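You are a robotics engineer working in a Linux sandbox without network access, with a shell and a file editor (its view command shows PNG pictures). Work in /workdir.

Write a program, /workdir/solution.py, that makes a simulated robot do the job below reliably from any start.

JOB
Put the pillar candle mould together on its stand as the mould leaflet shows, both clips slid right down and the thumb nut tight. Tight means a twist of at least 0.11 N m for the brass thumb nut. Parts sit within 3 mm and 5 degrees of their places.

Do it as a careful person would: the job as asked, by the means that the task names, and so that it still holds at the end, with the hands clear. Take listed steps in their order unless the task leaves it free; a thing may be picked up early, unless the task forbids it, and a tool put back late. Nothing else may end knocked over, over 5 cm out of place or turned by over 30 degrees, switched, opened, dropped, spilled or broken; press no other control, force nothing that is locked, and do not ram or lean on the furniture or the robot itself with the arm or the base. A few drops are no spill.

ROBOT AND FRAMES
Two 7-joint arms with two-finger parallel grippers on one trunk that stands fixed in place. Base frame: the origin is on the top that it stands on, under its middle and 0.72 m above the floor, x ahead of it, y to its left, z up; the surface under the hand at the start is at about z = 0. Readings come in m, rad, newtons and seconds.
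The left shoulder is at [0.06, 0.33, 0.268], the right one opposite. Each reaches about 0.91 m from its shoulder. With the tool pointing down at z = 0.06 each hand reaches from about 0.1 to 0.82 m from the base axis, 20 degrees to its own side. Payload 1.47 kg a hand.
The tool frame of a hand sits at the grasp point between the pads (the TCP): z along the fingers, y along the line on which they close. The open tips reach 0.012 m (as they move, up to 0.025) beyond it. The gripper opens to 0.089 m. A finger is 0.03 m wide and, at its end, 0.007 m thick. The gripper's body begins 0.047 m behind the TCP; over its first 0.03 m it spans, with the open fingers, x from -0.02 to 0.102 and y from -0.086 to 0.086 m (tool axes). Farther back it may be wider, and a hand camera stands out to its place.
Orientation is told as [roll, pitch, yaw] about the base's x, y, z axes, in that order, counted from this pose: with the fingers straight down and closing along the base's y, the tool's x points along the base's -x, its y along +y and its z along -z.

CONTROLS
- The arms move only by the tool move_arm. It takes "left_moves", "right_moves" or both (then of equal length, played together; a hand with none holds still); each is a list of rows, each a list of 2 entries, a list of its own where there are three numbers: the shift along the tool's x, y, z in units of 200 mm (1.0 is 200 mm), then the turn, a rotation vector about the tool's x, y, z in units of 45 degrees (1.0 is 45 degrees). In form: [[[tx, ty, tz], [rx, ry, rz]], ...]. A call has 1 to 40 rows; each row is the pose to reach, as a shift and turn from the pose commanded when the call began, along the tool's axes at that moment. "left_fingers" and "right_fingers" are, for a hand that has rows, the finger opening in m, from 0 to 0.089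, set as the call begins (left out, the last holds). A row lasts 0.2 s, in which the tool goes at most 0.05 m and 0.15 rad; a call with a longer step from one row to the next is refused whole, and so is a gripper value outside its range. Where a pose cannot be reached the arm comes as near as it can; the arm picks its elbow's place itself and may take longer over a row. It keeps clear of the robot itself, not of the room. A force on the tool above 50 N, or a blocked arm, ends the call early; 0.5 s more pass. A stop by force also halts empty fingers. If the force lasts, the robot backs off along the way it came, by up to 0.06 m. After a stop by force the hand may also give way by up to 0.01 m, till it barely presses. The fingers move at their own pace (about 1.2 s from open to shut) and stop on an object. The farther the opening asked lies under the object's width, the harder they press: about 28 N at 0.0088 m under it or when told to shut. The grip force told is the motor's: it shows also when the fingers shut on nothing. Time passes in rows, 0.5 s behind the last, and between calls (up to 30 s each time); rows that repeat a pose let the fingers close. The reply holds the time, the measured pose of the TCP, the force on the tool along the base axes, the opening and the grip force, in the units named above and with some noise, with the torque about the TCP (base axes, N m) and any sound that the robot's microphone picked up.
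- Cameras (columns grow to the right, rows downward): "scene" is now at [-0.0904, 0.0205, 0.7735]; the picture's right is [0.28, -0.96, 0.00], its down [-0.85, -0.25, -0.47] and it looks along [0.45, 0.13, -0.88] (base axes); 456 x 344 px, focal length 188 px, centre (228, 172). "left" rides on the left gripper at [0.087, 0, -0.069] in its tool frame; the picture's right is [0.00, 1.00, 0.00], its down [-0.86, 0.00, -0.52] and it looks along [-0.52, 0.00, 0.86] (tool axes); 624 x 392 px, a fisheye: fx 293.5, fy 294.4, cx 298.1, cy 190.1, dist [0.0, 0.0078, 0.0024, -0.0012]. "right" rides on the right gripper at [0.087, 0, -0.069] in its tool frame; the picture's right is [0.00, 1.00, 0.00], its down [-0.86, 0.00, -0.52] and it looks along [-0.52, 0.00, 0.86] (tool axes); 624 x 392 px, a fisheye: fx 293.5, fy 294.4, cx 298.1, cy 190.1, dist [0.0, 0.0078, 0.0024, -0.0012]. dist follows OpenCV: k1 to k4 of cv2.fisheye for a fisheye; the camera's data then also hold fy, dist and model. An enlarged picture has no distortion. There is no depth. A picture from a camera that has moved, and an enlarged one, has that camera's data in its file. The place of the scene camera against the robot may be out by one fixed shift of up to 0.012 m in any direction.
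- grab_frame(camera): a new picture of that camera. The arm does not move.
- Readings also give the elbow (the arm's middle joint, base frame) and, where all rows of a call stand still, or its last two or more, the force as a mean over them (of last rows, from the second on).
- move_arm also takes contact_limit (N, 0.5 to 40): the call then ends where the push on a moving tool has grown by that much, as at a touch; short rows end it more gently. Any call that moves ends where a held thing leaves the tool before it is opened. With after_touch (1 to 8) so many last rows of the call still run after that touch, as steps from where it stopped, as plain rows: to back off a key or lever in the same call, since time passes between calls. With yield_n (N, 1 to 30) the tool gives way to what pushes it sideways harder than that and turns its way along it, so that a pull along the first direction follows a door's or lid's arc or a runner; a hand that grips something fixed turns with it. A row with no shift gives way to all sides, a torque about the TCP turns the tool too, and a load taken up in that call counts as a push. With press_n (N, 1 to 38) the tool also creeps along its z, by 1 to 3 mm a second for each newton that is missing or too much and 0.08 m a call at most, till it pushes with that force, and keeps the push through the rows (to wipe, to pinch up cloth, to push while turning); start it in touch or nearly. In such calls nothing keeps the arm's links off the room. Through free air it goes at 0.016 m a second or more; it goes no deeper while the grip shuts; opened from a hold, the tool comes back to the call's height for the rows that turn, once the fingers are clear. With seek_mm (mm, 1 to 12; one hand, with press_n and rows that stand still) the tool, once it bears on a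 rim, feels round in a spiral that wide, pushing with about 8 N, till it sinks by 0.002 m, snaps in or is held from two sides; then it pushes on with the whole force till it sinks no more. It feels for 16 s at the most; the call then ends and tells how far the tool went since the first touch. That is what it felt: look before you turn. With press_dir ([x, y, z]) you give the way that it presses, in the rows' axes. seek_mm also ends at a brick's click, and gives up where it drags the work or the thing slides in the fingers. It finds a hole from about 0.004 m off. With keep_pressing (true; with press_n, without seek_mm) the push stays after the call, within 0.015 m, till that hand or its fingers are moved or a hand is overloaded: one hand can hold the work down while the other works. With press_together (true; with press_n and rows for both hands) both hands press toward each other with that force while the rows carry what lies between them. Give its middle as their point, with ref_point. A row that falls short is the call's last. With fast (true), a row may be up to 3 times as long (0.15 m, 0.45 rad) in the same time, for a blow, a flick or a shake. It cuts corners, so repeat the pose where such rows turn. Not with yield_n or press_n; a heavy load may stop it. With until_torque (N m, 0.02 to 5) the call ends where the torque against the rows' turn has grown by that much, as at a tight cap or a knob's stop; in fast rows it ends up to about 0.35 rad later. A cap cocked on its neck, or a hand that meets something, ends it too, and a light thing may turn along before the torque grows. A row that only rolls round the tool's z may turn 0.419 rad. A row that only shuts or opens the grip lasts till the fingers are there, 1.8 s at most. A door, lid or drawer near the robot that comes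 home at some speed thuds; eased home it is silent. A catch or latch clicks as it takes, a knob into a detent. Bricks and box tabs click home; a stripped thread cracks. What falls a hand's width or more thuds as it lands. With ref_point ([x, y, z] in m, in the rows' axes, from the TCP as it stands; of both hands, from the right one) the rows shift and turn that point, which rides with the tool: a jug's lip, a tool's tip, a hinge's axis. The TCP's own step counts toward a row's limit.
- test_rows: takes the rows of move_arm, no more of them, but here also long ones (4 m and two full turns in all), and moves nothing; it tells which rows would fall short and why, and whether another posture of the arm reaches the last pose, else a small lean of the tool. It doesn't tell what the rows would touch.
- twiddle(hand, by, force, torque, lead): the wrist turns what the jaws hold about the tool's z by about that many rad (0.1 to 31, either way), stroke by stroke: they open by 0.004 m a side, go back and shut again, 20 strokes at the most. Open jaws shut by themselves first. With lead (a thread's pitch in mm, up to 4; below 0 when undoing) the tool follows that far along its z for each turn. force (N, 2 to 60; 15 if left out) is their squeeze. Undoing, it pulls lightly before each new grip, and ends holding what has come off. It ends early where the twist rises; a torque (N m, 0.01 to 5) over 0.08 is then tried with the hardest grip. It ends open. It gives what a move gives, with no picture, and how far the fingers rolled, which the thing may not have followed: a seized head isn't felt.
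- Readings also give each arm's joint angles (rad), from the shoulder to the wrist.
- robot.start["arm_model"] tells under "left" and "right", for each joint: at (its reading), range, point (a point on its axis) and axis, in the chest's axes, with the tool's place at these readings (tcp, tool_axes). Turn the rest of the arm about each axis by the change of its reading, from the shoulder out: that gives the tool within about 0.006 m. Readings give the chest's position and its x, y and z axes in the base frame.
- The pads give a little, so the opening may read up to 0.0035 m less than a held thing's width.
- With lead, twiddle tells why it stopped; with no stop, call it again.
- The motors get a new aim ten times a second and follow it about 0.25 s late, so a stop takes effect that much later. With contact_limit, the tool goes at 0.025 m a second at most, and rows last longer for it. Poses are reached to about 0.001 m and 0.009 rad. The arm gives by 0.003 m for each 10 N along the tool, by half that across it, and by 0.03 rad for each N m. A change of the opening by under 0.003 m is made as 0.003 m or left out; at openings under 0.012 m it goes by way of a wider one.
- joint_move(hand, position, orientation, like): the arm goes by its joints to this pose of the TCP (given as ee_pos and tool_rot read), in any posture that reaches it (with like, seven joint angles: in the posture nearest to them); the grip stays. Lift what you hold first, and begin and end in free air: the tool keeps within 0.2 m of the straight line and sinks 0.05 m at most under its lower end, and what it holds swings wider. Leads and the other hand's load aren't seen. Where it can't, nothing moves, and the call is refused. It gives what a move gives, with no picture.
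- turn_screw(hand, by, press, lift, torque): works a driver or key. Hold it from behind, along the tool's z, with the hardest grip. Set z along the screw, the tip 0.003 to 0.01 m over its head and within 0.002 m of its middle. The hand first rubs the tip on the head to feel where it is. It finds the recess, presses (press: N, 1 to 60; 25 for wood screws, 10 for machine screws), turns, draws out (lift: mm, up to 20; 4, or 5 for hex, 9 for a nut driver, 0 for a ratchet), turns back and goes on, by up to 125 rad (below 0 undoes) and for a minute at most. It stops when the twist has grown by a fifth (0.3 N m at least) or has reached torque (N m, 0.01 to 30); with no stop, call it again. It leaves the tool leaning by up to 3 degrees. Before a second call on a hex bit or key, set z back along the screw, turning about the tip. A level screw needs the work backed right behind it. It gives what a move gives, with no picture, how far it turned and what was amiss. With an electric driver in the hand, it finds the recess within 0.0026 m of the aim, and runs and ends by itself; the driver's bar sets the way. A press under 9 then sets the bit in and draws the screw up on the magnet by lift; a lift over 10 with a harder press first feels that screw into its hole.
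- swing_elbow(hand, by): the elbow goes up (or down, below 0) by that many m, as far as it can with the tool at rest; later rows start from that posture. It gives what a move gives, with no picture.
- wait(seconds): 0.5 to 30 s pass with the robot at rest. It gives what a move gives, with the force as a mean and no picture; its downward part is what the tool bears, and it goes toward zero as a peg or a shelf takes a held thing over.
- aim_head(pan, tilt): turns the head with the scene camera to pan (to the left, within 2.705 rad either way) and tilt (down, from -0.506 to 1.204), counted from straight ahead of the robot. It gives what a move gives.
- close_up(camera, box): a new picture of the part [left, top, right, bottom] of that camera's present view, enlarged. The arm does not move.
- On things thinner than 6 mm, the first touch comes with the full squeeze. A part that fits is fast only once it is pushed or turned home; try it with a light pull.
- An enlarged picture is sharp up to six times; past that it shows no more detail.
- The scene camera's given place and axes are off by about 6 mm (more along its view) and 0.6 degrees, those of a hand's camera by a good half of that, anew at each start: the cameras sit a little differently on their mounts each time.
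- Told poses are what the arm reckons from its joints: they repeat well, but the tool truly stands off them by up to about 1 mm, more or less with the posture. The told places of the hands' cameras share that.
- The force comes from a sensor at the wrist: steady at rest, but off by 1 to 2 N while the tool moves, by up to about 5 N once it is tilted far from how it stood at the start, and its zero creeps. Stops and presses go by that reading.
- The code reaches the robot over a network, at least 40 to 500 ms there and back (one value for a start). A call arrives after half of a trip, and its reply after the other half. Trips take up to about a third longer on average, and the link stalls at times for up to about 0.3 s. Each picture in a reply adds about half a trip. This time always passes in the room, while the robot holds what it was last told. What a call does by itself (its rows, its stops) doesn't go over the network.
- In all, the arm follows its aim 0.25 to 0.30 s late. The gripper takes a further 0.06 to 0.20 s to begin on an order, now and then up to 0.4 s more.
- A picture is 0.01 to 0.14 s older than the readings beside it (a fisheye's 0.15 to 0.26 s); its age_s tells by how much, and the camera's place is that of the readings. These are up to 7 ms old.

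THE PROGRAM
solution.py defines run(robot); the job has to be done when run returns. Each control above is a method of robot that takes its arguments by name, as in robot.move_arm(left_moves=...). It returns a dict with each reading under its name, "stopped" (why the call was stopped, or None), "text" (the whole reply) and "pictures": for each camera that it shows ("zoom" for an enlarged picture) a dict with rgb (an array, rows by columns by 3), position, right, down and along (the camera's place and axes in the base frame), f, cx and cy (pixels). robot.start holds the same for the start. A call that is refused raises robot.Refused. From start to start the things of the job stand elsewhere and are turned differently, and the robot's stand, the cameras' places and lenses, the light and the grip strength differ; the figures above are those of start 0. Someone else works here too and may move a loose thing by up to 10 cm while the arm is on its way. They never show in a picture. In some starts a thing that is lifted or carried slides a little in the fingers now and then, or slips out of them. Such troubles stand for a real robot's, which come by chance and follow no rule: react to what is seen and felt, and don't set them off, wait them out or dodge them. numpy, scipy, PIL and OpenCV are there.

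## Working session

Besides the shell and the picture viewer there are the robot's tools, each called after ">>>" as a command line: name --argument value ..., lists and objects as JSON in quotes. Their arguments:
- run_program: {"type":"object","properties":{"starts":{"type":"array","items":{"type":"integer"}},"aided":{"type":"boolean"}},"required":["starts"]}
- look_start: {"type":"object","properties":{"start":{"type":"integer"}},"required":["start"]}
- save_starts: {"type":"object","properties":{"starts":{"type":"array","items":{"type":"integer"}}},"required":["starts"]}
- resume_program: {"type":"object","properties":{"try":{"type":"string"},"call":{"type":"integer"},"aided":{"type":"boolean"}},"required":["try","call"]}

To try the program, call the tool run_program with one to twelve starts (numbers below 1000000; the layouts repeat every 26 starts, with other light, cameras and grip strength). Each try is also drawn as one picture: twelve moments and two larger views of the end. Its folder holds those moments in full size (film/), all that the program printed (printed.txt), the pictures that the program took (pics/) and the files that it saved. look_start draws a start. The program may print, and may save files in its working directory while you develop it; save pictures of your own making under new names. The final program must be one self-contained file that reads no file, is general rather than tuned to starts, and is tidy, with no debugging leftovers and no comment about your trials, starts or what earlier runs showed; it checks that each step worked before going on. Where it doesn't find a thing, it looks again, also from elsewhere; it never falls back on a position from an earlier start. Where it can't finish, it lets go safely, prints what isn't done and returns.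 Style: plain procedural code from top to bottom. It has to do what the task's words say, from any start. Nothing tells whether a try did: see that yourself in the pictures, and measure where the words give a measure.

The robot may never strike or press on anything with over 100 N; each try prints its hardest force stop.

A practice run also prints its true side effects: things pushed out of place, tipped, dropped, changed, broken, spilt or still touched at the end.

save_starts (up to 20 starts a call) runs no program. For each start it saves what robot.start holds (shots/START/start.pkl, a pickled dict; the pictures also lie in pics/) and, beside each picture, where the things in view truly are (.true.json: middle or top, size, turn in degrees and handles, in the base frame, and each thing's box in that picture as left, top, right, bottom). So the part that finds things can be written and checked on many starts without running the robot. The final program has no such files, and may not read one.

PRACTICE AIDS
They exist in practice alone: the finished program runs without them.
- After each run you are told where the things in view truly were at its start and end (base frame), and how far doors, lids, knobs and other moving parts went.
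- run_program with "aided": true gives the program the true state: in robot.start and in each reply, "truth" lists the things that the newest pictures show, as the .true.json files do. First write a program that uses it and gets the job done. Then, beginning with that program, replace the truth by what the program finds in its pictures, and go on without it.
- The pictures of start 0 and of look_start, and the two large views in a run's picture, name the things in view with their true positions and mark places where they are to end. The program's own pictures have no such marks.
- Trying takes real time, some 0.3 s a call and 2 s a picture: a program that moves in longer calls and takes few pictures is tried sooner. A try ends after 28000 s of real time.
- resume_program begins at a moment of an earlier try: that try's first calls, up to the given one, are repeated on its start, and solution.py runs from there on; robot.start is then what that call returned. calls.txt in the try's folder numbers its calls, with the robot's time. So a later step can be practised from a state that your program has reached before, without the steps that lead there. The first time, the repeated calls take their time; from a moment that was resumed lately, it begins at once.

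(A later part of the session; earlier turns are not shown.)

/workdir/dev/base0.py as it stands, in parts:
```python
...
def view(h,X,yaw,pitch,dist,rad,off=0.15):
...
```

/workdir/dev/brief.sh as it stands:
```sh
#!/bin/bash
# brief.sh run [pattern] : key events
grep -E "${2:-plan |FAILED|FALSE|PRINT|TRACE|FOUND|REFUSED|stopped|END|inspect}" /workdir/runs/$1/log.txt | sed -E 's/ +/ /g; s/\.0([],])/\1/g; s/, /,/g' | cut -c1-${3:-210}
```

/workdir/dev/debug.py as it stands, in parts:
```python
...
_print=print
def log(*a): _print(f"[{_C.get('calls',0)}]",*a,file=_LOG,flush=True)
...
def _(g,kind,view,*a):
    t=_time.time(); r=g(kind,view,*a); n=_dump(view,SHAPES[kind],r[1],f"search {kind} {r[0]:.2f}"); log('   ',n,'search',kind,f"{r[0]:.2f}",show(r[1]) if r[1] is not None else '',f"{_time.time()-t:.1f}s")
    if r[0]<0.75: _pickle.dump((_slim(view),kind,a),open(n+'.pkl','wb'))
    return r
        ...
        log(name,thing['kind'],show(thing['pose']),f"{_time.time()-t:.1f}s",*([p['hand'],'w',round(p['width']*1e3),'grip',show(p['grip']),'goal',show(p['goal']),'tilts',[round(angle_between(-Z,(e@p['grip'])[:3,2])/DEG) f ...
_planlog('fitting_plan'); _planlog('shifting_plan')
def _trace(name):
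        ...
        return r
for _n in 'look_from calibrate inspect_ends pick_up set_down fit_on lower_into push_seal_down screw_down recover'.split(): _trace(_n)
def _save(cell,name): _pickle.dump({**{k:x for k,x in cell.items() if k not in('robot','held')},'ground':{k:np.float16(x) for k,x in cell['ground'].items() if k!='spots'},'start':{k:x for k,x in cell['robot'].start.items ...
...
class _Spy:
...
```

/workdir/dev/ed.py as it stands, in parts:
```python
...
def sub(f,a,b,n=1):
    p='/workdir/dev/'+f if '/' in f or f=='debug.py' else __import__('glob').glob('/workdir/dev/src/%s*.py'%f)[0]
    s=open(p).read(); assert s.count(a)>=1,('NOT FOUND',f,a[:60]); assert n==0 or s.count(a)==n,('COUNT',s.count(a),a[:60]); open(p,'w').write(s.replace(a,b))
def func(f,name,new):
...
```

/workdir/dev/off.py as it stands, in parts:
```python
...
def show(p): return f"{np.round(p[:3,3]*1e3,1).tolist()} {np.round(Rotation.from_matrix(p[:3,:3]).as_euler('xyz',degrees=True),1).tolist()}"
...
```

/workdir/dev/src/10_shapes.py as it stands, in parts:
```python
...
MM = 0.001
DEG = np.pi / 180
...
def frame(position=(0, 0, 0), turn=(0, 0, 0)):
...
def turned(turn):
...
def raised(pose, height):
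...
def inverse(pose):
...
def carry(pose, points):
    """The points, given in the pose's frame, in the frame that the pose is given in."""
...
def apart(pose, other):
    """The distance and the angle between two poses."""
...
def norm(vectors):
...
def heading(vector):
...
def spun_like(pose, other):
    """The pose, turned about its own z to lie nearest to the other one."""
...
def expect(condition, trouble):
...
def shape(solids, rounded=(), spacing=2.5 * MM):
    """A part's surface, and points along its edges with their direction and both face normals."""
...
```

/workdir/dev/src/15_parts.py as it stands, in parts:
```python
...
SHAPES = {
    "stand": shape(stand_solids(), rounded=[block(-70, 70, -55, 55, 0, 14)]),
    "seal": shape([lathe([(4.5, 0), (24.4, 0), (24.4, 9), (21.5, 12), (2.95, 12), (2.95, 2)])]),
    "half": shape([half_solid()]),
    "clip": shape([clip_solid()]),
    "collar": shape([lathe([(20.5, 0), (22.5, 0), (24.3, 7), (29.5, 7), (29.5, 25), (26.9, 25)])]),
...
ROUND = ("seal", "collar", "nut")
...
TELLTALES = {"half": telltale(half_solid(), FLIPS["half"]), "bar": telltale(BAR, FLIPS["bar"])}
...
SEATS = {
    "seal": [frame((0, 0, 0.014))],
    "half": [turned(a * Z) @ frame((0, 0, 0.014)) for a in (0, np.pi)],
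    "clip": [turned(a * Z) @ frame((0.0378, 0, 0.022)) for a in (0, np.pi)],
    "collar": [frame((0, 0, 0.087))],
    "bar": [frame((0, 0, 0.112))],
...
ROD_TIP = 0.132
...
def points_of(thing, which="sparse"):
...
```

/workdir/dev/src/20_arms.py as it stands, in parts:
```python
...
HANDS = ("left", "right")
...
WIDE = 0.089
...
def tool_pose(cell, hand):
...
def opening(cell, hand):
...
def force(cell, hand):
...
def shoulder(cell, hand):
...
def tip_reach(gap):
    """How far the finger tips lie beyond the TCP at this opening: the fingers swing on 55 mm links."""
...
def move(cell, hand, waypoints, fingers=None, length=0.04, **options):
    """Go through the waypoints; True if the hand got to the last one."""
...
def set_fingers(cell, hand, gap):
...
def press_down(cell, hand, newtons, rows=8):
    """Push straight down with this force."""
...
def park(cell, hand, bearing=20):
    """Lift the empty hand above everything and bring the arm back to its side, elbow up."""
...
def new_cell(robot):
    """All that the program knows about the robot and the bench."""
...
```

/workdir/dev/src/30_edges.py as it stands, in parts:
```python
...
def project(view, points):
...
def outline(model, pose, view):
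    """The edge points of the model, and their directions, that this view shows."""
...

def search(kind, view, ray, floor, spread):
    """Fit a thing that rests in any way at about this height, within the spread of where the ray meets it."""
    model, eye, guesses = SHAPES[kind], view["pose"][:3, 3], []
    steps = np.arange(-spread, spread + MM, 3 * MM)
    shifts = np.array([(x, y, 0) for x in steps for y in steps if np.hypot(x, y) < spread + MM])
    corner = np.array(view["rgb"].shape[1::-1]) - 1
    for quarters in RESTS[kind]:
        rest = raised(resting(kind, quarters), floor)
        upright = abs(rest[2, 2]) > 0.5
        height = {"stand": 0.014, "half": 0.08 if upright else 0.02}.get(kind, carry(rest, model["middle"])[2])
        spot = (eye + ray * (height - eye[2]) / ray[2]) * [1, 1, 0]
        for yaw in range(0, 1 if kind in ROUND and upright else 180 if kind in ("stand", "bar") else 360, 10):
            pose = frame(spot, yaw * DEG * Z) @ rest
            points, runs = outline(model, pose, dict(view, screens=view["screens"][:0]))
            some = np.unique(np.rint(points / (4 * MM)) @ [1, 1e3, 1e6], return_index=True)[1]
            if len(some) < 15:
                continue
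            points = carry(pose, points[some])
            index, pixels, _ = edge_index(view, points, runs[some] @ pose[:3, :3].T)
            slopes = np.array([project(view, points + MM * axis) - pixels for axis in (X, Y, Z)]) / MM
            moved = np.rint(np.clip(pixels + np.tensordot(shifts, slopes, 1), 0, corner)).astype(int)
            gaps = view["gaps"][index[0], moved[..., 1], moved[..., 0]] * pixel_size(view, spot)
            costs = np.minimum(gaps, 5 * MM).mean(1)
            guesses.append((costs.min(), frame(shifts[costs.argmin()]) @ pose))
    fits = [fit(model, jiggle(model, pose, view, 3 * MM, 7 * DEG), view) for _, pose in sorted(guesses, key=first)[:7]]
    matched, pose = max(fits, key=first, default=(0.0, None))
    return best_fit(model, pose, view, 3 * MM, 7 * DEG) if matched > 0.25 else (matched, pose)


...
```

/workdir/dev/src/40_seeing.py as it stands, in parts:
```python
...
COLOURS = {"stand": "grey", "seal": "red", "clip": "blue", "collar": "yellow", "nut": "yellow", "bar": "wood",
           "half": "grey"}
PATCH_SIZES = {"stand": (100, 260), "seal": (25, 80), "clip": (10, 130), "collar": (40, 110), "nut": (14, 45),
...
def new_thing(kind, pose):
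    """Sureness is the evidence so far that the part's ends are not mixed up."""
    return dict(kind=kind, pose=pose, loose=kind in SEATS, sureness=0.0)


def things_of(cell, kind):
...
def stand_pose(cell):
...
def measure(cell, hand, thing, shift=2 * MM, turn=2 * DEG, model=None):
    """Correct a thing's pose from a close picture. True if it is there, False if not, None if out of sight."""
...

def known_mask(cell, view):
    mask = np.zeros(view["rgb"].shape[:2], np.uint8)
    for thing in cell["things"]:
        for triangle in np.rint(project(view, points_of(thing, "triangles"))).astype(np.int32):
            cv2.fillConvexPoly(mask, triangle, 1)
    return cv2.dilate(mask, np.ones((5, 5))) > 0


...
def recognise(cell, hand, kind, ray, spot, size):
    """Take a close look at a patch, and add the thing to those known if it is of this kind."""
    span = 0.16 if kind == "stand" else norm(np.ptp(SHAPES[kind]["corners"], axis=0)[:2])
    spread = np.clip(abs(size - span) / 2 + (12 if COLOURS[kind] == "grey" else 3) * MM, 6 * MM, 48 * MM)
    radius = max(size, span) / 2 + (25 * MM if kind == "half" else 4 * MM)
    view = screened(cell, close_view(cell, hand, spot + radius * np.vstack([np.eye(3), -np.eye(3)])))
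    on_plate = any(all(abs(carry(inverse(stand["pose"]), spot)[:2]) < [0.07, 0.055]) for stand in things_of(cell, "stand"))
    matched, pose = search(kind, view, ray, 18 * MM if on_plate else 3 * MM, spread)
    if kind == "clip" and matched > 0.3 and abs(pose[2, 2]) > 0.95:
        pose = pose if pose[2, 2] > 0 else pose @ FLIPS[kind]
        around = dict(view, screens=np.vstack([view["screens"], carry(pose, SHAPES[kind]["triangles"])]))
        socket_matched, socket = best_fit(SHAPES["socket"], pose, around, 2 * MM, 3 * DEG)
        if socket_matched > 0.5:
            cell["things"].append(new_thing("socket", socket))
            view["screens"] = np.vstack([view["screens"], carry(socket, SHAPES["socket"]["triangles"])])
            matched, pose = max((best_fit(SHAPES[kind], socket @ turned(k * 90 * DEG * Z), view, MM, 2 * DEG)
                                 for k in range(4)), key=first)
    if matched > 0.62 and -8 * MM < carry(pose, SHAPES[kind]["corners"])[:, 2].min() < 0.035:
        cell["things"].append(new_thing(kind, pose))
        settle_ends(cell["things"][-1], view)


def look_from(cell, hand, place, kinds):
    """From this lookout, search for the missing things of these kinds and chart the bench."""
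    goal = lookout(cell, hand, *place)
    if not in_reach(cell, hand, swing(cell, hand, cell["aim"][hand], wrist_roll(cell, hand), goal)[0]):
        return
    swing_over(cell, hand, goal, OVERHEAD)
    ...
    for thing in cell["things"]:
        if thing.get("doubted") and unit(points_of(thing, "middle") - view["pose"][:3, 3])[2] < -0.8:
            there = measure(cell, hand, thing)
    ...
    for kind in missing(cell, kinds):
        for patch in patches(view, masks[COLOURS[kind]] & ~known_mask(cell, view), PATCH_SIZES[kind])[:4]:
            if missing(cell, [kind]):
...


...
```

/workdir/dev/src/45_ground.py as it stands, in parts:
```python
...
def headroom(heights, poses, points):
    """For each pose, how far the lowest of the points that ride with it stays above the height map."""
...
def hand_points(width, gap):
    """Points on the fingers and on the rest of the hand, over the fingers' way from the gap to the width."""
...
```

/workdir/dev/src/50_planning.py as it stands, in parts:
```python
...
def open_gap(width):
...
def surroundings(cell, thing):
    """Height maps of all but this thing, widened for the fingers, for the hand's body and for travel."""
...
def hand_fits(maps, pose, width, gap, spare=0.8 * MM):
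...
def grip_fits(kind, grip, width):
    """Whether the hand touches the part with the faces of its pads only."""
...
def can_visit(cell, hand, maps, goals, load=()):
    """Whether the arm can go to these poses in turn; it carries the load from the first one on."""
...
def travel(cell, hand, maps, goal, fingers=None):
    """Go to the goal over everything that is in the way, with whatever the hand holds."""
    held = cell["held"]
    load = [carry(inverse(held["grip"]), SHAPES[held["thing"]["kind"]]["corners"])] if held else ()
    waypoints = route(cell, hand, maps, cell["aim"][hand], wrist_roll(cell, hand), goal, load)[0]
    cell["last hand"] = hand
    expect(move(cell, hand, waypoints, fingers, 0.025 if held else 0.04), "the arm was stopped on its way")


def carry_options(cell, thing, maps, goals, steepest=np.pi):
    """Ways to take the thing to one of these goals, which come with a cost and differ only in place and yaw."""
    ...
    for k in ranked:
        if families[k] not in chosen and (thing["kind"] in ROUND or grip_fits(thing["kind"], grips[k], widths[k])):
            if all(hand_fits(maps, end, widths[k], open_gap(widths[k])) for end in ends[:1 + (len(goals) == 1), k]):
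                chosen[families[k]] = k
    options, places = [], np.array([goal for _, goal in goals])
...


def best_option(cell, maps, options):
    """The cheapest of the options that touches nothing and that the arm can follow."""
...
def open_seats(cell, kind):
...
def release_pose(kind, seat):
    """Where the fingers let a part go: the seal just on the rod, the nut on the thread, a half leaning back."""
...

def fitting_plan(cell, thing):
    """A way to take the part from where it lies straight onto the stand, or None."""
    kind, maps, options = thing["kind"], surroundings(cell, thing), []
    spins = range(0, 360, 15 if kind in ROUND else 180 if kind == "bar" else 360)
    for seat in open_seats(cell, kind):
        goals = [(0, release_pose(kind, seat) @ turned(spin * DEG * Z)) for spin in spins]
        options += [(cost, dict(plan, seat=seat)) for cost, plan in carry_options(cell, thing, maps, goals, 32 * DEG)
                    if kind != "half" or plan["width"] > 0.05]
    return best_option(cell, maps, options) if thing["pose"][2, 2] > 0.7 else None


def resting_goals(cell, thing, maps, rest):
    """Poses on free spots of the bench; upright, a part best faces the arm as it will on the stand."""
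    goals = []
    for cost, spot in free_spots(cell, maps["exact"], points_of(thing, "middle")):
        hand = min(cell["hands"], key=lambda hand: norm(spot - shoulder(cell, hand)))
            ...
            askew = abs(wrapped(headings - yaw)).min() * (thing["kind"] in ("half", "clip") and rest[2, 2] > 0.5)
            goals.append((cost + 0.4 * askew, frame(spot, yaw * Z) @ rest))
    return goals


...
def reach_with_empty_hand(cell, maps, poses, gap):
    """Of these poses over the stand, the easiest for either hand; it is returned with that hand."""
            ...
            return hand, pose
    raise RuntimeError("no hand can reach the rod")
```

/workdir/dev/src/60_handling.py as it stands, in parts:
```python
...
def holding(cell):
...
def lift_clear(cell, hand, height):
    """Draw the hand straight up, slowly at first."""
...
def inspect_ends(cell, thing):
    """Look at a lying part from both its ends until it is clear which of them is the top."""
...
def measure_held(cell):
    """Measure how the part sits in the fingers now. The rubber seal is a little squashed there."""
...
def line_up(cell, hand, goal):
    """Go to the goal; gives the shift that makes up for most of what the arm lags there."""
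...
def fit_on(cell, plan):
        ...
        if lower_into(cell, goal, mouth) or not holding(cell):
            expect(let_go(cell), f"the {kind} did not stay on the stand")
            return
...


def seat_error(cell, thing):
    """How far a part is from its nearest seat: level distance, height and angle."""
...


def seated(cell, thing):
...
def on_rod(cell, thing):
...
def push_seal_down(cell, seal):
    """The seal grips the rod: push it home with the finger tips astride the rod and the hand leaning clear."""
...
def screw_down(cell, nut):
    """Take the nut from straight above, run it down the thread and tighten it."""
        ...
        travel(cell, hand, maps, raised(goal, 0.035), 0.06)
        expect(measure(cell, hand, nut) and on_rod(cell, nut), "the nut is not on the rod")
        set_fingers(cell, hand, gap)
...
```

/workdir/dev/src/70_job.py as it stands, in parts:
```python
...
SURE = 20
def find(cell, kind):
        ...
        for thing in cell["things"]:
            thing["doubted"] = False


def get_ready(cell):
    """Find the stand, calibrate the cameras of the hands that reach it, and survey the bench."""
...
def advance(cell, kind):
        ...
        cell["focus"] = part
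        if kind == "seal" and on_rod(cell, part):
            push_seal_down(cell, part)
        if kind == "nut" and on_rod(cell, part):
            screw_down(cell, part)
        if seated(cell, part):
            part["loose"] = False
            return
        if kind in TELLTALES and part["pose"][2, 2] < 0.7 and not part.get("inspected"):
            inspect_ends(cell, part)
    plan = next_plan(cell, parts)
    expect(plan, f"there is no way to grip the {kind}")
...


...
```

```bash
cd /workdir/dev; python3 - <<'EOF'
from ed import *
sub('50','''        if families[k] not in chosen and (thing["kind"] in ROUND or grip_fits(thing["kind"], grips[k], widths[k])):
            if all(hand_fits(maps, end, widths[k], open_gap(widths[k])) for end in ends[:1 + (len(goals) == 1), k]):
                chosen[families[k]] = k''','''        fixed_ends = ends[:1 + (len(goals) == 1), k]
        if families[k] not in chosen and all(hand_fits(maps, end, widths[k], open_gap(widths[k])) for end in fixed_ends):
            if thing["kind"] in ROUND or grip_fits(thing["kind"], grips[k], widths[k]):
                chosen[families[k]] = k''')
func('50','fitting_plan','''
def fitting_plan(cell, thing):
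    """A way to take the part from where it lies straight onto the stand, or None. The nearer seat is the harder one."""
    if thing["pose"][2, 2] < 0.7:
        return None
    kind, maps, options = thing["kind"], surroundings(cell, thing), []
    spins = range(0, 360, 15 if kind in ROUND else 180 if kind == "bar" else 360)
    for seat in open_seats(cell, kind):
        middle = carry(seat, SHAPES[kind]["middle"])
        distance = min(norm((middle - shoulder(cell, hand))[:2]) for hand in cell["hands"])
        goals = [(40 * min(distance, 0.2), release_pose(kind, seat) @ turned(spin * DEG * Z)) for spin in spins]
        options += [(cost, dict(plan, seat=seat)) for cost, plan in carry_options(cell, thing, maps, goals, 32 * DEG)
                    if kind != "half" or plan["width"] > 0.05]
    return best_option(cell, maps, options)
''')
sub('50','''            goals.append((cost + 0.4 * askew, frame(spot, yaw * Z) @ rest))
    return goals''','''            goals.append((cost + 0.4 * askew, frame(spot, yaw * Z) @ rest))
    return [(cost, goal) for cost, goal in goals
            if not any(all(apart(goal, pose) < [0.06, 50 * DEG]) for pose in [thing["pose"], *thing["been"]])]''')
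sub('40','sureness=0.0)','sureness=0.0, been=[], looks=0, doubted=False)')
sub('40','thing.get("doubted")','thing["doubted"]',2)
sub('60','''    held = cell["held"]
    hand = held["hand"]
    travel(cell, hand, held["maps"], raised(goal @ held["grip"], 0.03))''','''    held = cell["held"]
    hand = held["hand"]
    held["thing"]["been"].append(goal)
    travel(cell, hand, held["maps"], raised(goal @ held["grip"], 0.03))''')
# visibility weighting
sub('30','''def search(kind''','''def credit(model, view, found):
    """A fit's share of matching edges, lessened where much of the thing would be out of sight."""
    matched, pose = found
    if pose is None:
        return 0.0
    unhindered = dict(view, screens=view["screens"][:0], focal=view["focal"] / 5)
    return matched * (len(outline(model, pose, view)[0]) / max(1, len(outline(model, pose, unhindered)[0]))) ** 0.4


def search(kind''')
sub('30','max(fits, key=first, default=(0.0, None))','max(fits, key=lambda found: credit(model, view, found), default=(0.0, None))')
sub('40','if matched > 0.62 and -8','if credit(SHAPES[kind], view, (matched, pose)) > 0.6 and -8')
func('40','known_mask','''
def known_mask(cell, view, colour=None):
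    """Where the picture shows known things; only those of this colour, if one is given."""
    mask = np.zeros(view["rgb"].shape[:2], np.uint8)
    for thing in cell["things"]:
        if colour in (None, COLOURS[thing["kind"]]):
            for triangle in np.rint(project(view, points_of(thing, "triangles"))).astype(np.int32):
                cv2.fillConvexPoly(mask, triangle, 1)
    return cv2.dilate(mask, np.ones((5, 5))) > 0
''')
sub('40','"half": "grey"}','"half": "grey", "socket": "wood", "arm base": "grey"}')
sub('40','masks[COLOURS[kind]] & ~known_mask(cell, view)','masks[COLOURS[kind]] & ~known_mask(cell, view, COLOURS[kind])')
func('60','inspect_ends','''
def inspect(cell, thing, enough, most):
    """Look at a part from its ends and sides until enough() holds, so many times at the most."""
    middle, maps = points_of(thing, "middle"), surroundings(cell, None)
    hand = min(cell["hands"], key=lambda hand: norm(middle - shoulder(cell, hand)))
    yaw = heading(thing["pose"][:3, 2] if thing["pose"][2, 2] < 0.7 else thing["pose"][:3, :3] @ (X + Y))
    cell["focus"] = thing
    for turn, tilt in ((0, 0), (180, 0), (35, 15), (215, 15), (-35, 15), (145, 15), (70, -20), (-110, -20)):
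        goal = frame(middle, (yaw + turn * DEG) * Z) @ turned(np.pi * X) @ turned(tilt * DEG * Y) @ frame((0.04, 0, -0.1))
        goal = raised(goal, max(0, 0.02 - headroom(maps["travel"], goal, np.vstack(hand_points(WIDE, WIDE)))))
        if not enough() and thing["looks"] < most and can_visit(cell, hand, maps, [goal]):
            thing["looks"] += 1
            travel(cell, hand, maps, goal, WIDE)
            expect(measure(cell, hand, thing) is not False, f"the {thing['kind']} is no longer where it was")
    park(cell, hand)
''')
func('60','let_go','''
def let_go(cell, rise, expected=None):
    """Open the fingers, draw the hand up and see where the part stays."""
    held, cell["held"] = cell["held"], None
    hand, thing = held["hand"], held["thing"]
    thing.update(pose=tool_pose(cell, hand) @ inverse(held["grip"]) if expected is None else expected, looks=0)
    set_fingers(cell, hand, open_gap(held["width"]))
    lift_clear(cell, hand, rise)
    set_fingers(cell, hand, WIDE)
    return measure(cell, hand, thing, 3 * MM, 4 * DEG)
''')
sub('60','''expect(let_go(cell), f"the {kind} did not stay on the stand")''','''expect(let_go(cell, 0.06, plan["seat"] if kind == "half" else None), f"the {kind} did not stay on the stand")''')
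func('60','on_rod','''
def over_seat(cell, thing):
    """Whether the part is on the rod or on its guides, however far down."""
    return all(seat_error(cell, thing)[::2] < [4 * MM, 16 * DEG]) and thing["pose"][2, 3] < ROD_TIP - 2 * MM
''')
sub('60','on_rod(cell, nut)','over_seat(cell, nut)')
func('60','seat_error','''
def nearest_seat(cell, thing):
    kind, pose = thing["kind"], thing["pose"]
    seats = [stand_pose(cell) @ seat @ turned(k * np.pi * Z) for seat in SEATS[kind] for k in range(1 + (kind == "bar"))]
    seat = min(seats, key=lambda seat: apart(seat, pose) @ [1, 0.01])
    return spun_like(seat, pose) if kind in ROUND else seat


def seat_error(cell, thing):
    """How far a part is from its nearest seat: level distance, height and angle."""
    seat = nearest_seat(cell, thing)
    offset = points_of(thing, "middle") - carry(seat, SHAPES[thing["kind"]]["middle"])
    return np.array([norm(offset[:2]), abs(offset[2]), apart(seat, thing["pose"])[1]])
''')
func('60','push_seal_down','''
def push_home(cell, thing):
    """Push the seal or a clip down with the finger tips astride the rod or the flanges, the hand leaning clear."""
    kind, seat, maps = thing["kind"], nearest_seat(cell, thing), surroundings(cell, thing)
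    if kind == "seal":
        gap, top, stances = 0.016, 0.012, [(yaw, tilt) for yaw in range(0, 360, 15) for tilt in (45, -39)]
    else:
        gap, top, stances = 0.011, 0.07, [(yaw, tilt) for yaw in (0, 180) for tilt in (10, -10, 25, -25)]
    poses = [raised(seat, top) @ turned(yaw * DEG * Z) @ turned(np.pi * X) @ turned(tilt * DEG * Y)
             @ frame((np.sign(tilt) * 0.016, 0, -tip_reach(gap))) for yaw, tilt in stances]
    hand, goal = reach_with_empty_hand(cell, maps, poses, gap)
    above = raised(goal, ROD_TIP + 7 * MM - seat[2, 3] if kind == "seal" else 0.085)
    travel(cell, hand, surroundings(cell, None), above, gap)
    goal = line_up(cell, hand, raised(goal, thing["pose"][2, 3] - seat[2, 3] + 8 * MM)) @ goal
    move(cell, hand, [raised(goal, MM)], length=0.003, contact_limit=40)
    for _ in range(3):
        press_down(cell, hand, np.clip(force(cell, hand)[2] + 12, 20, 38), 10)
        if tool_pose(cell, hand)[2, 3] < goal[2, 3] + MM:
            break
    move(cell, hand, [above], length=0.01)
    set_fingers(cell, hand, WIDE)
    thing["pose"] = seat
    expect(measure(cell, hand, thing), f"the {kind} does not go right down")
    park(cell, hand)
''')
sub('50','raise RuntimeError("no hand can reach the rod")','raise RuntimeError("no hand can reach the stand")')
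sub('50','''    expect(move(cell, hand, waypoints, fingers, 0.025 if held else 0.04), "the arm was stopped on its way")''','''    arrived = move(cell, hand, waypoints, fingers, 0.025 if held else 0.04)
    expect(not held or holding(cell), "a part slipped out of the fingers on the way")
    expect(arrived, "the arm was stopped on its way")''')
sub('70','''        if kind == "seal" and on_rod(cell, part):
            push_seal_down(cell, part)
        if kind == "nut" and on_rod(cell, part):
            screw_down(cell, part)
        if seated(cell, part):
            part["loose"] = False
            return
        if kind in TELLTALES and part["pose"][2, 2] < 0.7 and not part.get("inspected"):
            inspect_ends(cell, part)
''','''        if over_seat(cell, part):
            if kind == "nut":
                screw_down(cell, part)
            elif kind in ("seal", "clip") and not seated(cell, part):
                push_home(cell, part)
            if not seated(cell, part):
                inspect(cell, part, lambda: seated(cell, part), 2)
            if seated(cell, part):
                part["loose"] = False
                return
        elif kind in TELLTALES and part["pose"][2, 2] < 0.7 and part["sureness"] < SURE:
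            inspect(cell, part, lambda: part["sureness"] >= SURE, 8)
''')
sub('debug.py','inspect_ends pick_up set_down fit_on lower_into push_seal_down','inspect pick_up set_down fit_on lower_into push_home')
sub('debug.py',"""log('   ',n,'search',kind,f"{r[0]:.2f}",""","""log('   ',n,'search',kind,f"{r[0]:.2f} c={credit(SHAPES[kind],view,r):.2f}",""")
EOF
cd /workdir && python3 dev/build.py && python3 -c "import solution"
```

```text
(no output)
```

>>> run_program --starts '[7,17,2,14,15,21,22,1]'

```text
start 7: the program ran to its end; ended at 274 s after 185 calls; force stops 0; side effects: none; picture: runs/018_start7/film.png
truly, at the start (base frame, m): red rubber seal middle [0.275, -0.184, 0.012], turned 173.0 degrees; mould half middle [0.121, 0.004, 0.046], turned 69.0 degrees; blue mould clip middle [0.25, -0.635, 0.041], turned -80.0 degrees; mould half middle [0.262, -0.048, 0.046], turned 0.0 degrees; blue mould clip middle [0.239, -0.571, 0.041], turned -80.0 degrees; yellow pouring collar middle [0.14, -0.093, 0.019], turned -126.0 degrees; centring bar middle [0.124, -0.684, 0.011], turned -58.0 degrees; brass thumb nut middle [0.18, -0.703, 0.012], turned 10.0 degrees; mould clip board middle [0.201, -0.643, 0.012], turned -80.0 degrees; mould shell board middle [0.197, -0.084, 0.003], turned -95.0 degrees; drilled craft stick middle [0.27, 0.148, 0.015], turned -90.0 degrees; drilled craft stick middle [0.27, 0.196, 0.015], turned -90.0 degrees; stick board middle [0.27, 0.22, 0.007], turned -90.0 degrees; sticky-footed wick middle [0.15, 0.151, 0.037], turned 0.0 degrees; drilled craft stick middle [0.27, 0.244, 0.015], turned -90.0 degrees; sticky-footed wick middle [0.15, 0.197, 0.037], turned 0.0 degrees
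truly, at the end (base frame, m): red rubber seal middle [0.185, -0.39, 0.125], turned -13.0 degrees; mould half middle [0.121, 0.004, 0.046], turned 69.0 degrees; blue mould clip middle [0.25, -0.635, 0.041], turned -80.0 degrees; mould half middle [0.262, -0.048, 0.046], turned 0.0 degrees; blue mould clip middle [0.239, -0.571, 0.041], turned -80.0 degrees; yellow pouring collar middle [0.14, -0.093, 0.019], turned -126.0 degrees; centring bar middle [0.124, -0.684, 0.011], turned -58.0 degrees; brass thumb nut middle [0.18, -0.703, 0.012], turned 10.0 degrees; drilled craft stick middle [0.27, 0.292, 0.015], turned -90.0 degrees; mould stand middle [0.185, -0.39, 0.066], turned -90.0 degrees; pouring board middle [0.2, 0.5, 0.009], turned -90.0 degrees; drilled craft stick middle [0.27, 0.244, 0.015], turned -90.0 degrees; sticky-footed wick middle [0.15, 0.289, 0.037], turned 0.0 degrees; stick board middle [0.27, 0.22, 0.007], turned -90.0 degrees; drilled craft stick middle [0.27, 0.196, 0.015], turned -90.0 degrees; sticky-footed wick middle [0.15, 0.243, 0.037], turned 0.0 degrees
Setback: the seal does not go right down.
Setback: there is no way to grip the seal.
Setback: there is no way to grip the seal.
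Setback: there is no way to grip the seal.
Setback: there is no way to grip the seal.
Setback: there is no way to grip the seal.

start 17: the program crashed; ended at 47 s after 16 calls; force stops 0; side effects: none; picture: runs/018_start17/film.png
truly, at the start (base frame, m): red rubber seal middle [0.296, -0.204, 0.012], turned 165.0 degrees; mould half middle [0.192, -0.05, 0.046], turned -125.0 degrees; blue mould clip middle [0.293, -0.643, 0.041], turned -81.0 degrees; mould half middle [0.316, -0.062, 0.046], turned 171.0 degrees; blue mould clip middle [0.282, -0.578, 0.041], turned -81.0 degrees; yellow pouring collar middle [0.172, -0.225, 0.016], turned -56.0 degrees; centring bar middle [0.225, -0.61, 0.011], turned 179.0 degrees; brass thumb nut middle [0.184, -0.755, 0.012], turned 50.0 degrees; drilled craft stick middle [0.32, 0.098, 0.015], turned -90.0 degrees; drilled craft stick middle [0.32, 0.146, 0.015], turned -90.0 degrees; mould shell board middle [0.266, -0.13, 0.003], turned -92.0 degrees; stick board middle [0.32, 0.17, 0.007], turned -90.0 degrees; drilled craft stick middle [0.32, 0.194, 0.015], turned -90.0 degrees; sticky-footed wick middle [0.2, 0.101, 0.037], turned 0.0 degrees; drilled craft stick middle [0.32, 0.242, 0.015], turned -90.0 degrees; sticky-footed wick middle [0.2, 0.147, 0.037], turned 0.0 degrees
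truly, at the end (base frame, m): red rubber seal middle [0.296, -0.204, 0.012], turned 165.0 degrees; mould half middle [0.192, -0.05, 0.046], turned -125.0 degrees; blue mould clip middle [0.293, -0.643, 0.041], turned -81.0 degrees; mould half middle [0.316, -0.062, 0.046], turned 171.0 degrees; blue mould clip middle [0.282, -0.578, 0.041], turned -81.0 degrees; yellow pouring collar middle [0.172, -0.225, 0.016], turned -56.0 degrees; centring bar middle [0.225, -0.61, 0.011], turned 179.0 degrees; brass thumb nut middle [0.184, -0.755, 0.012], turned 50.0 degrees; sticky-footed wick middle [0.2, 0.147, 0.037], turned 0.0 degrees; sticky-footed wick middle [0.2, 0.101, 0.037], turned 0.0 degrees; sticky-footed wick middle [0.2, 0.193, 0.037], turned 0.0 degrees; drilled craft stick middle [0.32, 0.146, 0.015], turned -90.0 degrees; drilled craft stick middle [0.32, 0.098, 0.015], turned -90.0 degrees; wick plate middle [0.2, 0.17, 0.002], turned -90.0 degrees; drilled craft stick middle [0.32, 0.194, 0.015], turned -90.0 degrees; sticky-footed wick middle [0.2, 0.239, 0.037], turned 0.0 degrees
Traceback (most recent call last):
  File "solution.py", line 1578, in <lambda>
    g=globals()[name]; globals()[name]=lambda *a,**k: f(g,*a,**k)
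                                                      ~^^^^^^^^^^
  File "solution.py", line 1647, in _
    try: g(_Spy(robot))
         ~^^^^^^^^^^^^^
  File "solution.py", line 1545, in run
    get_ready(cell)
    ~~~~~~~~~^^^^^^
  File "solution.py", line 1578, in <lambda>
    g=globals()[name]; globals()[name]=lambda *a,**k: f(g,*a,**k)
                                                      ~^^^^^^^^^^
  File "solution.py", line 1631, in _
    g(cell); h=relief(cell); cv2.imwrite('relief.png',cv2.applyColorMap(np.uint8(np.sqrt(np.clip(h,0,.28)/.28)*255),cv2.COLORMAP_TURBO)[::-2,::-2])
    ~^^^^^^
  File "solution.py", line 1476, in get_ready
    calibrate(cell, hand)
    ~~~~~~~~~^^^^^^^^^^^^
  File "solution.py", line 1578, in <lambda>
    g=globals()[name]; globals()[name]=lambda *a,**k: f(g,*a,**k)
                                                      ~^^^^^^^^^^
  File "solution.py", line 1618, in _
    log(' ',name,*[x for x in a if isinstance(x,(str,tuple))]); r=g(cell,*a,**k)
                                                                  ~^^^^^^^^^^^^^
  File "solution.py", line 898, in calibrate
    expect(len(sights) >= 3, "the stand could not be measured")
    ~~~~~~^^^^^^^^^^^^^^^^^^^^^^^^^^^^^^^^^^^^^^^^^^^^^^^^^^^^^
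  File "solution.py", line 97, in expect
    raise RuntimeError(trouble)
RuntimeError: the stand could not be measured

start 2: the program ran to its end; ended at 343 s after 228 calls; force stops 0; side effects: none; picture: runs/018_start2/film.png
truly, at the start (base frame, m): red rubber seal middle [0.225, 0.317, 0.012], turned -175.0 degrees; mould half middle [0.193, 0.442, 0.015], turned 179.0 degrees; blue mould clip middle [0.311, -0.236, 0.041], turned -87.0 degrees; mould half middle [0.154, 0.185, 0.017], turned -55.0 degrees; blue mould clip middle [0.308, -0.171, 0.041], turned -87.0 degrees; yellow pouring collar middle [0.334, 0.245, 0.019], turned 55.0 degrees; centring bar middle [0.218, -0.278, 0.011], turned -53.0 degrees; brass thumb nut middle [0.196, -0.368, 0.006], turned 62.0 degrees; mould leaflet middle [0.532, -0.31, 0.133], turned -86.0 degrees; mould stand middle [0.235, -0.04, 0.066], turned -90.0 degrees; mould clip board middle [0.261, -0.238, 0.012], turned -87.0 degrees; mould shell board middle [0.266, 0.295, 0.003], turned -87.0 degrees
truly, at the end (base frame, m): red rubber seal middle [0.225, 0.317, 0.012], turned -175.0 degrees; mould half middle [0.193, 0.442, 0.015], turned 179.0 degrees; blue mould clip middle [0.311, -0.236, 0.041], turned -87.0 degrees; mould half middle [0.154, 0.185, 0.017], turned -55.0 degrees; blue mould clip middle [0.308, -0.171, 0.041], turned -87.0 degrees; yellow pouring collar middle [0.334, 0.245, 0.019], turned 55.0 degrees; centring bar middle [0.218, -0.278, 0.011], turned -53.0 degrees; brass thumb nut middle [0.196, -0.368, 0.006], turned 62.0 degrees; mould shell board middle [0.266, 0.295, 0.003], turned -87.0 degrees; sticky-footed wick middle [0.2, 0.501, 0.037], turned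 0.0 degrees; drilled craft stick middle [0.32, 0.498, 0.015], turned -90.0 degrees; sticky-footed wick middle [0.2, 0.547, 0.037], turned 0.0 degrees; drilled craft stick middle [0.32, 0.546, 0.015], turned -90.0 degrees; wick plate middle [0.2, 0.57, 0.002], turned -90.0 degrees; sticky-footed wick middle [0.2, 0.593, 0.037], turned 0.0 degrees; stick board middle [0.32, 0.57, 0.007], turned -90.0 degrees
Setback: a half is no longer where it was.
Setback: a half is no longer where it was.
Setback: a half is no longer where it was.
Setback: a half is no longer where it was.
Setback: a half is no longer where it was.
Setback: a half is no longer where it was.

start 14: the program ran to its end; ended at 451 s after 354 calls; force stops 0; side effects: none; picture: runs/018_start14/film.png
truly, at the start (base frame, m): red rubber seal middle [0.17, 0.306, 0.011], turned -65.0 degrees; mould half middle [0.213, 0.452, 0.016], turned 4.0 degrees; blue mould clip middle [0.293, -0.29, 0.041], turned -96.0 degrees; mould half middle [0.256, 0.239, 0.046], turned 63.0 degrees; blue mould clip middle [0.3, -0.226, 0.041], turned -96.0 degrees; yellow pouring collar middle [0.332, 0.207, 0.019], turned 93.0 degrees; centring bar middle [0.164, -0.263, 0.011], turned 163.0 degrees; brass thumb nut middle [0.235, -0.31, 0.012], turned 160.0 degrees; mould leaflet middle [0.494, -0.324, 0.133], turned -100.0 degrees; mould stand middle [0.235, -0.04, 0.066], turned -90.0 degrees; mould clip board middle [0.243, -0.285, 0.012], turned -96.0 degrees
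truly, at the end (base frame, m): red rubber seal middle [0.235, -0.04, 0.02], turned -70.0 degrees; mould half middle [0.213, 0.452, 0.016], turned 4.0 degrees; blue mould clip middle [0.293, -0.29, 0.041], turned -96.0 degrees; mould half middle [0.221, -0.04, 0.054], turned 90.0 degrees; blue mould clip middle [0.3, -0.226, 0.041], turned -96.0 degrees; yellow pouring collar middle [0.332, 0.207, 0.019], turned 93.0 degrees; centring bar middle [0.164, -0.263, 0.011], turned 163.0 degrees; brass thumb nut middle [0.235, -0.31, 0.012], turned 160.0 degrees; mould leaflet middle [0.494, -0.324, 0.133], turned -100.0 degrees; drilled craft stick middle [0.32, 0.498, 0.015], turned -90.0 degrees; sticky-footed wick middle [0.2, 0.501, 0.037], turned 0.0 degrees; drilled craft stick middle [0.32, 0.546, 0.015], turned -90.0 degrees; sticky-footed wick middle [0.2, 0.547, 0.037], turned 0.0 degrees; stick board middle [0.32, 0.57, 0.007], turned -90.0 degrees; mould shell board middle [0.26, 0.285, 0.003], turned -90.0 degrees; drilled craft stick middle [0.32, 0.594, 0.015], turned -90.0 degrees
Setback: there is no way to grip the half.
Setback: there is no way to grip the half.
Setback: there is no way to grip the half.
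Setback: there is no way to grip the half.
Setback: there is no way to grip the half.
Setback: there is no way to grip the half.

start 15: the program ran to its end; ended at 578 s after 339 calls; force stops 0; side effects: none; picture: runs/018_start15/film.png
truly, at the start (base frame, m): red rubber seal middle [0.298, 0.165, 0.01], turned -150.0 degrees; mould half middle [0.148, 0.425, 0.014], turned -127.0 degrees; blue mould clip middle [0.309, -0.255, 0.041], turned -86.0 degrees; mould half middle [0.227, 0.242, 0.046], turned 174.0 degrees; blue mould clip middle [0.304, -0.19, 0.041], turned -86.0 degrees; yellow pouring collar middle [0.329, 0.242, 0.019], turned -90.0 degrees; centring bar middle [0.335, -0.369, 0.008], turned 5.0 degrees; brass thumb nut middle [0.218, -0.362, 0.012], turned -75.0 degrees; mould leaflet middle [0.537, -0.274, 0.133], turned -86.0 degrees; mould stand middle [0.235, -0.04, 0.066], turned -90.0 degrees; mould clip board middle [0.259, -0.258, 0.012], turned -86.0 degrees; mould shell board middle [0.26, 0.285, 0.003], turned -90.0 degrees
truly, at the end (base frame, m): red rubber seal middle [0.235, -0.041, 0.02], turned -105.0 degrees; mould half middle [0.148, 0.425, 0.014], turned -127.0 degrees; blue mould clip middle [0.309, -0.255, 0.041], turned -86.0 degrees; mould half middle [0.227, 0.242, 0.046], turned 174.0 degrees; blue mould clip middle [0.304, -0.19, 0.041], turned -86.0 degrees; yellow pouring collar middle [0.329, 0.242, 0.019], turned -90.0 degrees; centring bar middle [0.335, -0.369, 0.008], turned 5.0 degrees; brass thumb nut middle [0.218, -0.362, 0.012], turned -75.0 degrees; drilled craft stick middle [0.32, 0.498, 0.015], turned -90.0 degrees; sticky-footed wick middle [0.2, 0.501, 0.037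], turned 0.0 degrees; drilled craft stick middle [0.32, 0.546, 0.015], turned -90.0 degrees; sticky-footed wick middle [0.2, 0.547, 0.037], turned 0.0 degrees; stick board middle [0.32, 0.57, 0.007], turned -90.0 degrees; mould leaflet middle [0.537, -0.274, 0.133], turned -86.0 degrees; mould shell board middle [0.26, 0.285, 0.003], turned -90.0 degrees; drilled craft stick middle [0.32, 0.594, 0.015], turned -90.0 degrees
Setback: the stand is no longer where it was.
Setback: a part slipped out of the fingers on the way.
solution.py:1578: UserWarning: Gimbal lock detected. Setting third angle to zero since it is not possible to uniquely determine all angles.
  g=globals()[name]; globals()[name]=lambda *a,**k: f(g,*a,**k)
Setback: there is no way to grip the half.
Setback: there is no way to grip the half.
Setback: there is no way to grip the half.
Setback: there is no way to grip the half.

start 21: the program ran to its end; ended at 708 s after 350 calls; force stops 0; side effects: none; picture: runs/018_start21/film.png
truly, at the start (base frame, m): red rubber seal middle [0.278, 0.25, 0.012], turned 97.0 degrees; mould half middle [0.2, 0.368, 0.046], turned -164.0 degrees; blue mould clip middle [0.296, -0.243, 0.041], turned -83.0 degrees; mould half middle [0.372, 0.362, 0.014], turned 100.0 degrees; blue mould clip middle [0.288, -0.178, 0.041], turned -83.0 degrees; yellow pouring collar middle [0.173, 0.198, 0.017], turned 145.0 degrees; centring bar middle [0.328, -0.18, 0.009], turned 93.0 degrees; brass thumb nut middle [0.198, -0.34, 0.012], turned -174.0 degrees; mould leaflet middle [0.472, -0.279, 0.133], turned -92.0 degrees; mould clip board middle [0.246, -0.249, 0.012], turned -83.0 degrees; mould stand middle [0.235, -0.04, 0.066], turned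 -90.0 degrees; mould shell board middle [0.255, 0.278, 0.003], turned -81.0 degrees
truly, at the end (base frame, m): mould half middle [0.222, -0.041, 0.054], turned 90.0 degrees; blue mould clip middle [0.235, -0.002, 0.057], turned 89.0 degrees; mould half middle [0.249, -0.041, 0.054], turned -90.0 degrees; blue mould clip middle [0.236, -0.079, 0.057], turned -90.0 degrees; yellow pouring collar middle [0.236, -0.041, 0.1], turned 133.0 degrees; centring bar middle [0.328, -0.18, 0.009], turned 93.0 degrees; brass thumb nut middle [0.198, -0.34, 0.012], turned -174.0 degrees; drilled craft stick middle [0.32, 0.498, 0.015], turned -90.0 degrees; mould leaflet middle [0.472, -0.279, 0.133], turned -92.0 degrees; sticky-footed wick middle [0.2, 0.501, 0.037], turned 0.0 degrees; drilled craft stick middle [0.32, 0.546, 0.015], turned -90.0 degrees; sticky-footed wick middle [0.2, 0.547, 0.037], turned 0.0 degrees; stick board middle [0.32, 0.57, 0.007], turned -90.0 degrees; drilled craft stick middle [0.32, 0.594, 0.015], turned -90.0 degrees; mould shell board middle [0.255, 0.278, 0.003], turned -81.0 degrees; sticky-footed wick middle [0.2, 0.593, 0.037], turned 0.0 degrees
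Setback: a part slipped out of the fingers on the way.
Setback: there is no way to grip the bar.
Setback: there is no way to grip the bar.
Setback: there is no way to grip the bar.
Setback: there is no way to grip the bar.
Setback: there is no way to grip the bar.

start 22: the program ran to its end; ended at 876 s after 444 calls; force stops 0; side effects: none; picture: runs/018_start22/film.png
truly, at the start (base frame, m): red rubber seal middle [0.231, 0.3, 0.012], turned -103.0 degrees; mould half middle [0.346, 0.236, 0.014], turned 99.0 degrees; blue mould clip middle [0.26, -0.2, 0.041], turned -90.0 degrees; mould half middle [0.162, 0.406, 0.046], turned 114.0 degrees; blue mould clip middle [0.26, -0.135, 0.041], turned -90.0 degrees; yellow pouring collar middle [0.112, 0.23, 0.016], turned -114.0 degrees; centring bar middle [0.262, -0.245, 0.011], turned -178.0 degrees; brass thumb nut middle [0.164, -0.259, 0.012], turned 101.0 degrees; mould leaflet middle [0.51, -0.263, 0.133], turned -86.0 degrees; mould clip board middle [0.21, -0.2, 0.012], turned -90.0 degrees; mould stand middle [0.185, 0.01, 0.066], turned -90.0 degrees; mould shell board middle [0.21, 0.335, 0.003], turned -90.0 degrees
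truly, at the end (base frame, m): red rubber seal middle [0.185, 0.01, 0.02], turned 180.0 degrees; mould half middle [0.199, 0.01, 0.054], turned -90.0 degrees; blue mould clip middle [0.185, 0.049, 0.057], turned 90.0 degrees; mould half middle [0.172, 0.01, 0.054], turned 90.0 degrees; blue mould clip middle [0.185, -0.028, 0.057], turned -90.0 degrees; yellow pouring collar middle [0.185, 0.01, 0.1], turned -152.0 degrees; centring bar middle [0.229, -0.278, 0.011], turned -177.0 degrees; brass thumb nut middle [0.164, -0.259, 0.012], turned 101.0 degrees; mould clip board middle [0.21, -0.2, 0.012], turned -90.0 degrees; mould leaflet middle [0.51, -0.263, 0.133], turned -86.0 degrees; mould stand middle [0.185, 0.01, 0.066], turned -90.0 degrees; drilled craft stick middle [0.27, 0.548, 0.015], turned -90.0 degrees; mould shell board middle [0.21, 0.335, 0.003], turned -90.0 degrees; drilled craft stick middle [0.27, 0.596, 0.015], turned -90.0 degrees; sticky-footed wick middle [0.15, 0.551, 0.037], turned 0.0 degrees; stick board middle [0.27, 0.62, 0.007], turned -90.0 degrees
Setback: the stand is no longer where it was.
Setback: the stand is no longer where it was.
Setback: the stand is no longer where it was.
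Setback: the stand is no longer where it was.
Setback: the clip did not stay where it was put.
Setback: the bar is not between the fingers.

start 1: the program ran to its end; ended at 430 s after 314 calls; force stops 0; side effects: none; picture: runs/018_start1/film.png
truly, at the start (base frame, m): red rubber seal middle [0.251, 0.248, 0.012], turned 75.0 degrees; mould half middle [0.177, 0.417, 0.046], turned -140.0 degrees; blue mould clip middle [0.26, -0.2, 0.041], turned -90.0 degrees; mould half middle [0.245, 0.372, 0.046], turned -88.0 degrees; blue mould clip middle [0.26, -0.135, 0.041], turned -90.0 degrees; yellow pouring collar middle [0.137, 0.224, 0.017], turned 115.0 degrees; centring bar middle [0.179, -0.14, 0.011], turned 103.0 degrees; brass thumb nut middle [0.135, -0.259, 0.012], turned 176.0 degrees; mould leaflet middle [0.515, -0.227, 0.133], turned -88.0 degrees; mould clip board middle [0.21, -0.2, 0.012], turned -90.0 degrees; mould stand middle [0.185, 0.01, 0.066], turned -90.0 degrees; mould shell board middle [0.212, 0.323, 0.003], turned -88.0 degrees
truly, at the end (base frame, m): red rubber seal middle [0.185, 0.011, 0.02], turned 23.0 degrees; mould half middle [0.177, 0.417, 0.046], turned -140.0 degrees; blue mould clip middle [0.26, -0.2, 0.041], turned -90.0 degrees; mould half middle [0.199, 0.01, 0.054], turned -90.0 degrees; blue mould clip middle [0.26, -0.135, 0.041], turned -90.0 degrees; yellow pouring collar middle [0.137, 0.224, 0.017], turned 115.0 degrees; brass thumb nut middle [0.135, -0.259, 0.012], turned 176.0 degrees; drilled craft stick middle [0.27, 0.548, 0.015], turned -90.0 degrees; mould shell board middle [0.212, 0.323, 0.003], turned -88.0 degrees; drilled craft stick middle [0.27, 0.596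, 0.015], turned -90.0 degrees; mould leaflet middle [0.515, -0.227, 0.133], turned -88.0 degrees; sticky-footed wick middle [0.15, 0.551, 0.037], turned 0.0 degrees; stick board middle [0.27, 0.62, 0.007], turned -90.0 degrees; drilled craft stick middle [0.27, 0.644, 0.015], turned -90.0 degrees; sticky-footed wick middle [0.15, 0.597, 0.037], turned 0.0 degrees; mould clip board middle [0.21, -0.2, 0.012], turned -90.0 degrees
Setback: the half is no longer where it was.
Setback: there is no way to grip the half.
Setback: there is no way to grip the half.
Setback: there is no way to grip the half.
Setback: there is no way to grip the half.
Setback: there is no way to grip the half.
```

```bash
cd /workdir; dev/brief.sh 018_start7 "^\[(4[7-9]|5[0-9]|6[0-9]|7[0-5])\]" 190 | grep -v "look_from\|unseen" | head -22; echo; dev/brief.sh 018_start17 . 150
```

```text
[49] m014 half 0.81 d=1.3mm 0.9deg [262,-63.3,6.7] [-0.3,0.1,0.4] sure 33 
[50] m015 seal 0.96 d=0.5mm 0.2deg [273.6,-183.6,6] [0.1,14.2,-5] 
[54] m016 seal 0.96 d=0.4mm 0.0deg [273.5,-183.8,5.7] [0.1,14.3,-5] 
[56] fit_on
[59] m017 stand 0.80 d=0.4mm 0.2deg [184.8,-389.9,0.4] [-0.2,0.1,90] 
[60] m018 seal held 0.94 d=0.5mm 0.1deg [183.9,-389.4,144.9] [-0.1,-0.2,-180] 
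[60] lower_into
[63] move right [184,-389.6,134.5] err [1.4,-1,4.3] F [0.1,-1.8,8.2] open 0.0456 {'contact_limit': 40} elbow 0.46
[64] move right [183.8,-389.5,134.4] err [-0.2,0.1,-0.1] F [4.8,-0.3,0.6] open 0.0456 {} elbow 0.46
[66] move right [182.7,-388.5,192.9] err [-1.3,1.1,-1.6] F [0.1,-0.1,-0.2] open 0.0588 {} elbow 0.45
[68] m019 seal 0.92 d=17.4mm 9.8deg [184.5,-389.6,125.8] [-4.9,-8,-179.7] 
[69] ADVANCE seal t=138.1 real=151
[69] push_home
[73] move right [190,-389.7,166.4] err [1.6,-0,109.8] F [1.1,-1.4,3.8] open 0.0149 {'contact_limit': 40} elbow 0.55 stopped in row 9 (right hand): the force on the tool changed by as much as
[74] move right [190,-389.9,166] err [0.5,-0.4,0.6] F [-2.7,-0.5,17.6] open 0.0161 {'press_n': 20.0} elbow 0.55
[75] move right [189.6,-390.1,165.1] err [0.3,-0.3,3.1] F [-5.6,-0.5,27.6] open 0.0161 {'press_n': 29.6} elbow 0.55

[3] look_from right (-55,0.27)
[7] m001 search stand 0.23 c=2.90 [220.8,125.3,14.2] [3.3,-6.2,105.6] 1.9s
[8] calibrate left
```

```bash
cd /workdir && sed -n 59,65p runs/018_start7/calls.txt; grep "fitting_plan seal" runs/018_start7/log.txt | head -1 | cut -c1-220; cat > dev/x_seal.py <<'EOF'

def run(robot):
    robot.start['pictures']={h:robot.grab_frame(camera=h)['pictures'][h] for h in HANDS}
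    cell=new_cell(_Spy(robot)); get_ready(cell); h='right'
    seal=things_of(cell,'seal')[0]; cell['focus']=seal; seal['pose']=raised(stand_pose(cell),0.135)
    cell['held']=dict(hand=h,thing=seal,width=0.0488,grip=inverse(seal['pose'])@tool_pose(cell,h))
    for k in range(12):
        measure_held(cell)
        _print(k,show(tool_pose(cell,h))[:24],force(cell,h),opening(cell,h),cell['reading'][h+'_grip_force'],show(seal['pose']))
        move(cell,h,[raised(cell['aim'][h],-2.5*MM)],length=0.0015,contact_limit=40)
EOF
ls runs/018_start7/*.pkl | head -3; python3 dev/build.py resume=$(ls runs/018_start7/cell4*.pkl | head -1) extra=dev/x_seal.py
```

```text
59 118.3 s close_up
60 118.8 s close_up
61 120.2 s move_arm
62 121.5 s move_arm
63 126.6 s move_arm
64 127.7 s move_arm
65 129.6 s move_arm
[37] fitting_plan seal [277.4, -187.3, 5.0] [-15.3, -2.2, -2.7] 2.8s right w 49 grip [2.5, -4.3, 23.1] [-180.0, 15.0, -60.0] goal [184.9, -389.7, 112.1] [0.0, 0.0, 29.9] tilts [6, 15]
runs/018_start7/cell117.pkl
runs/018_start7/cell134.pkl
runs/018_start7/cell151.pkl
```

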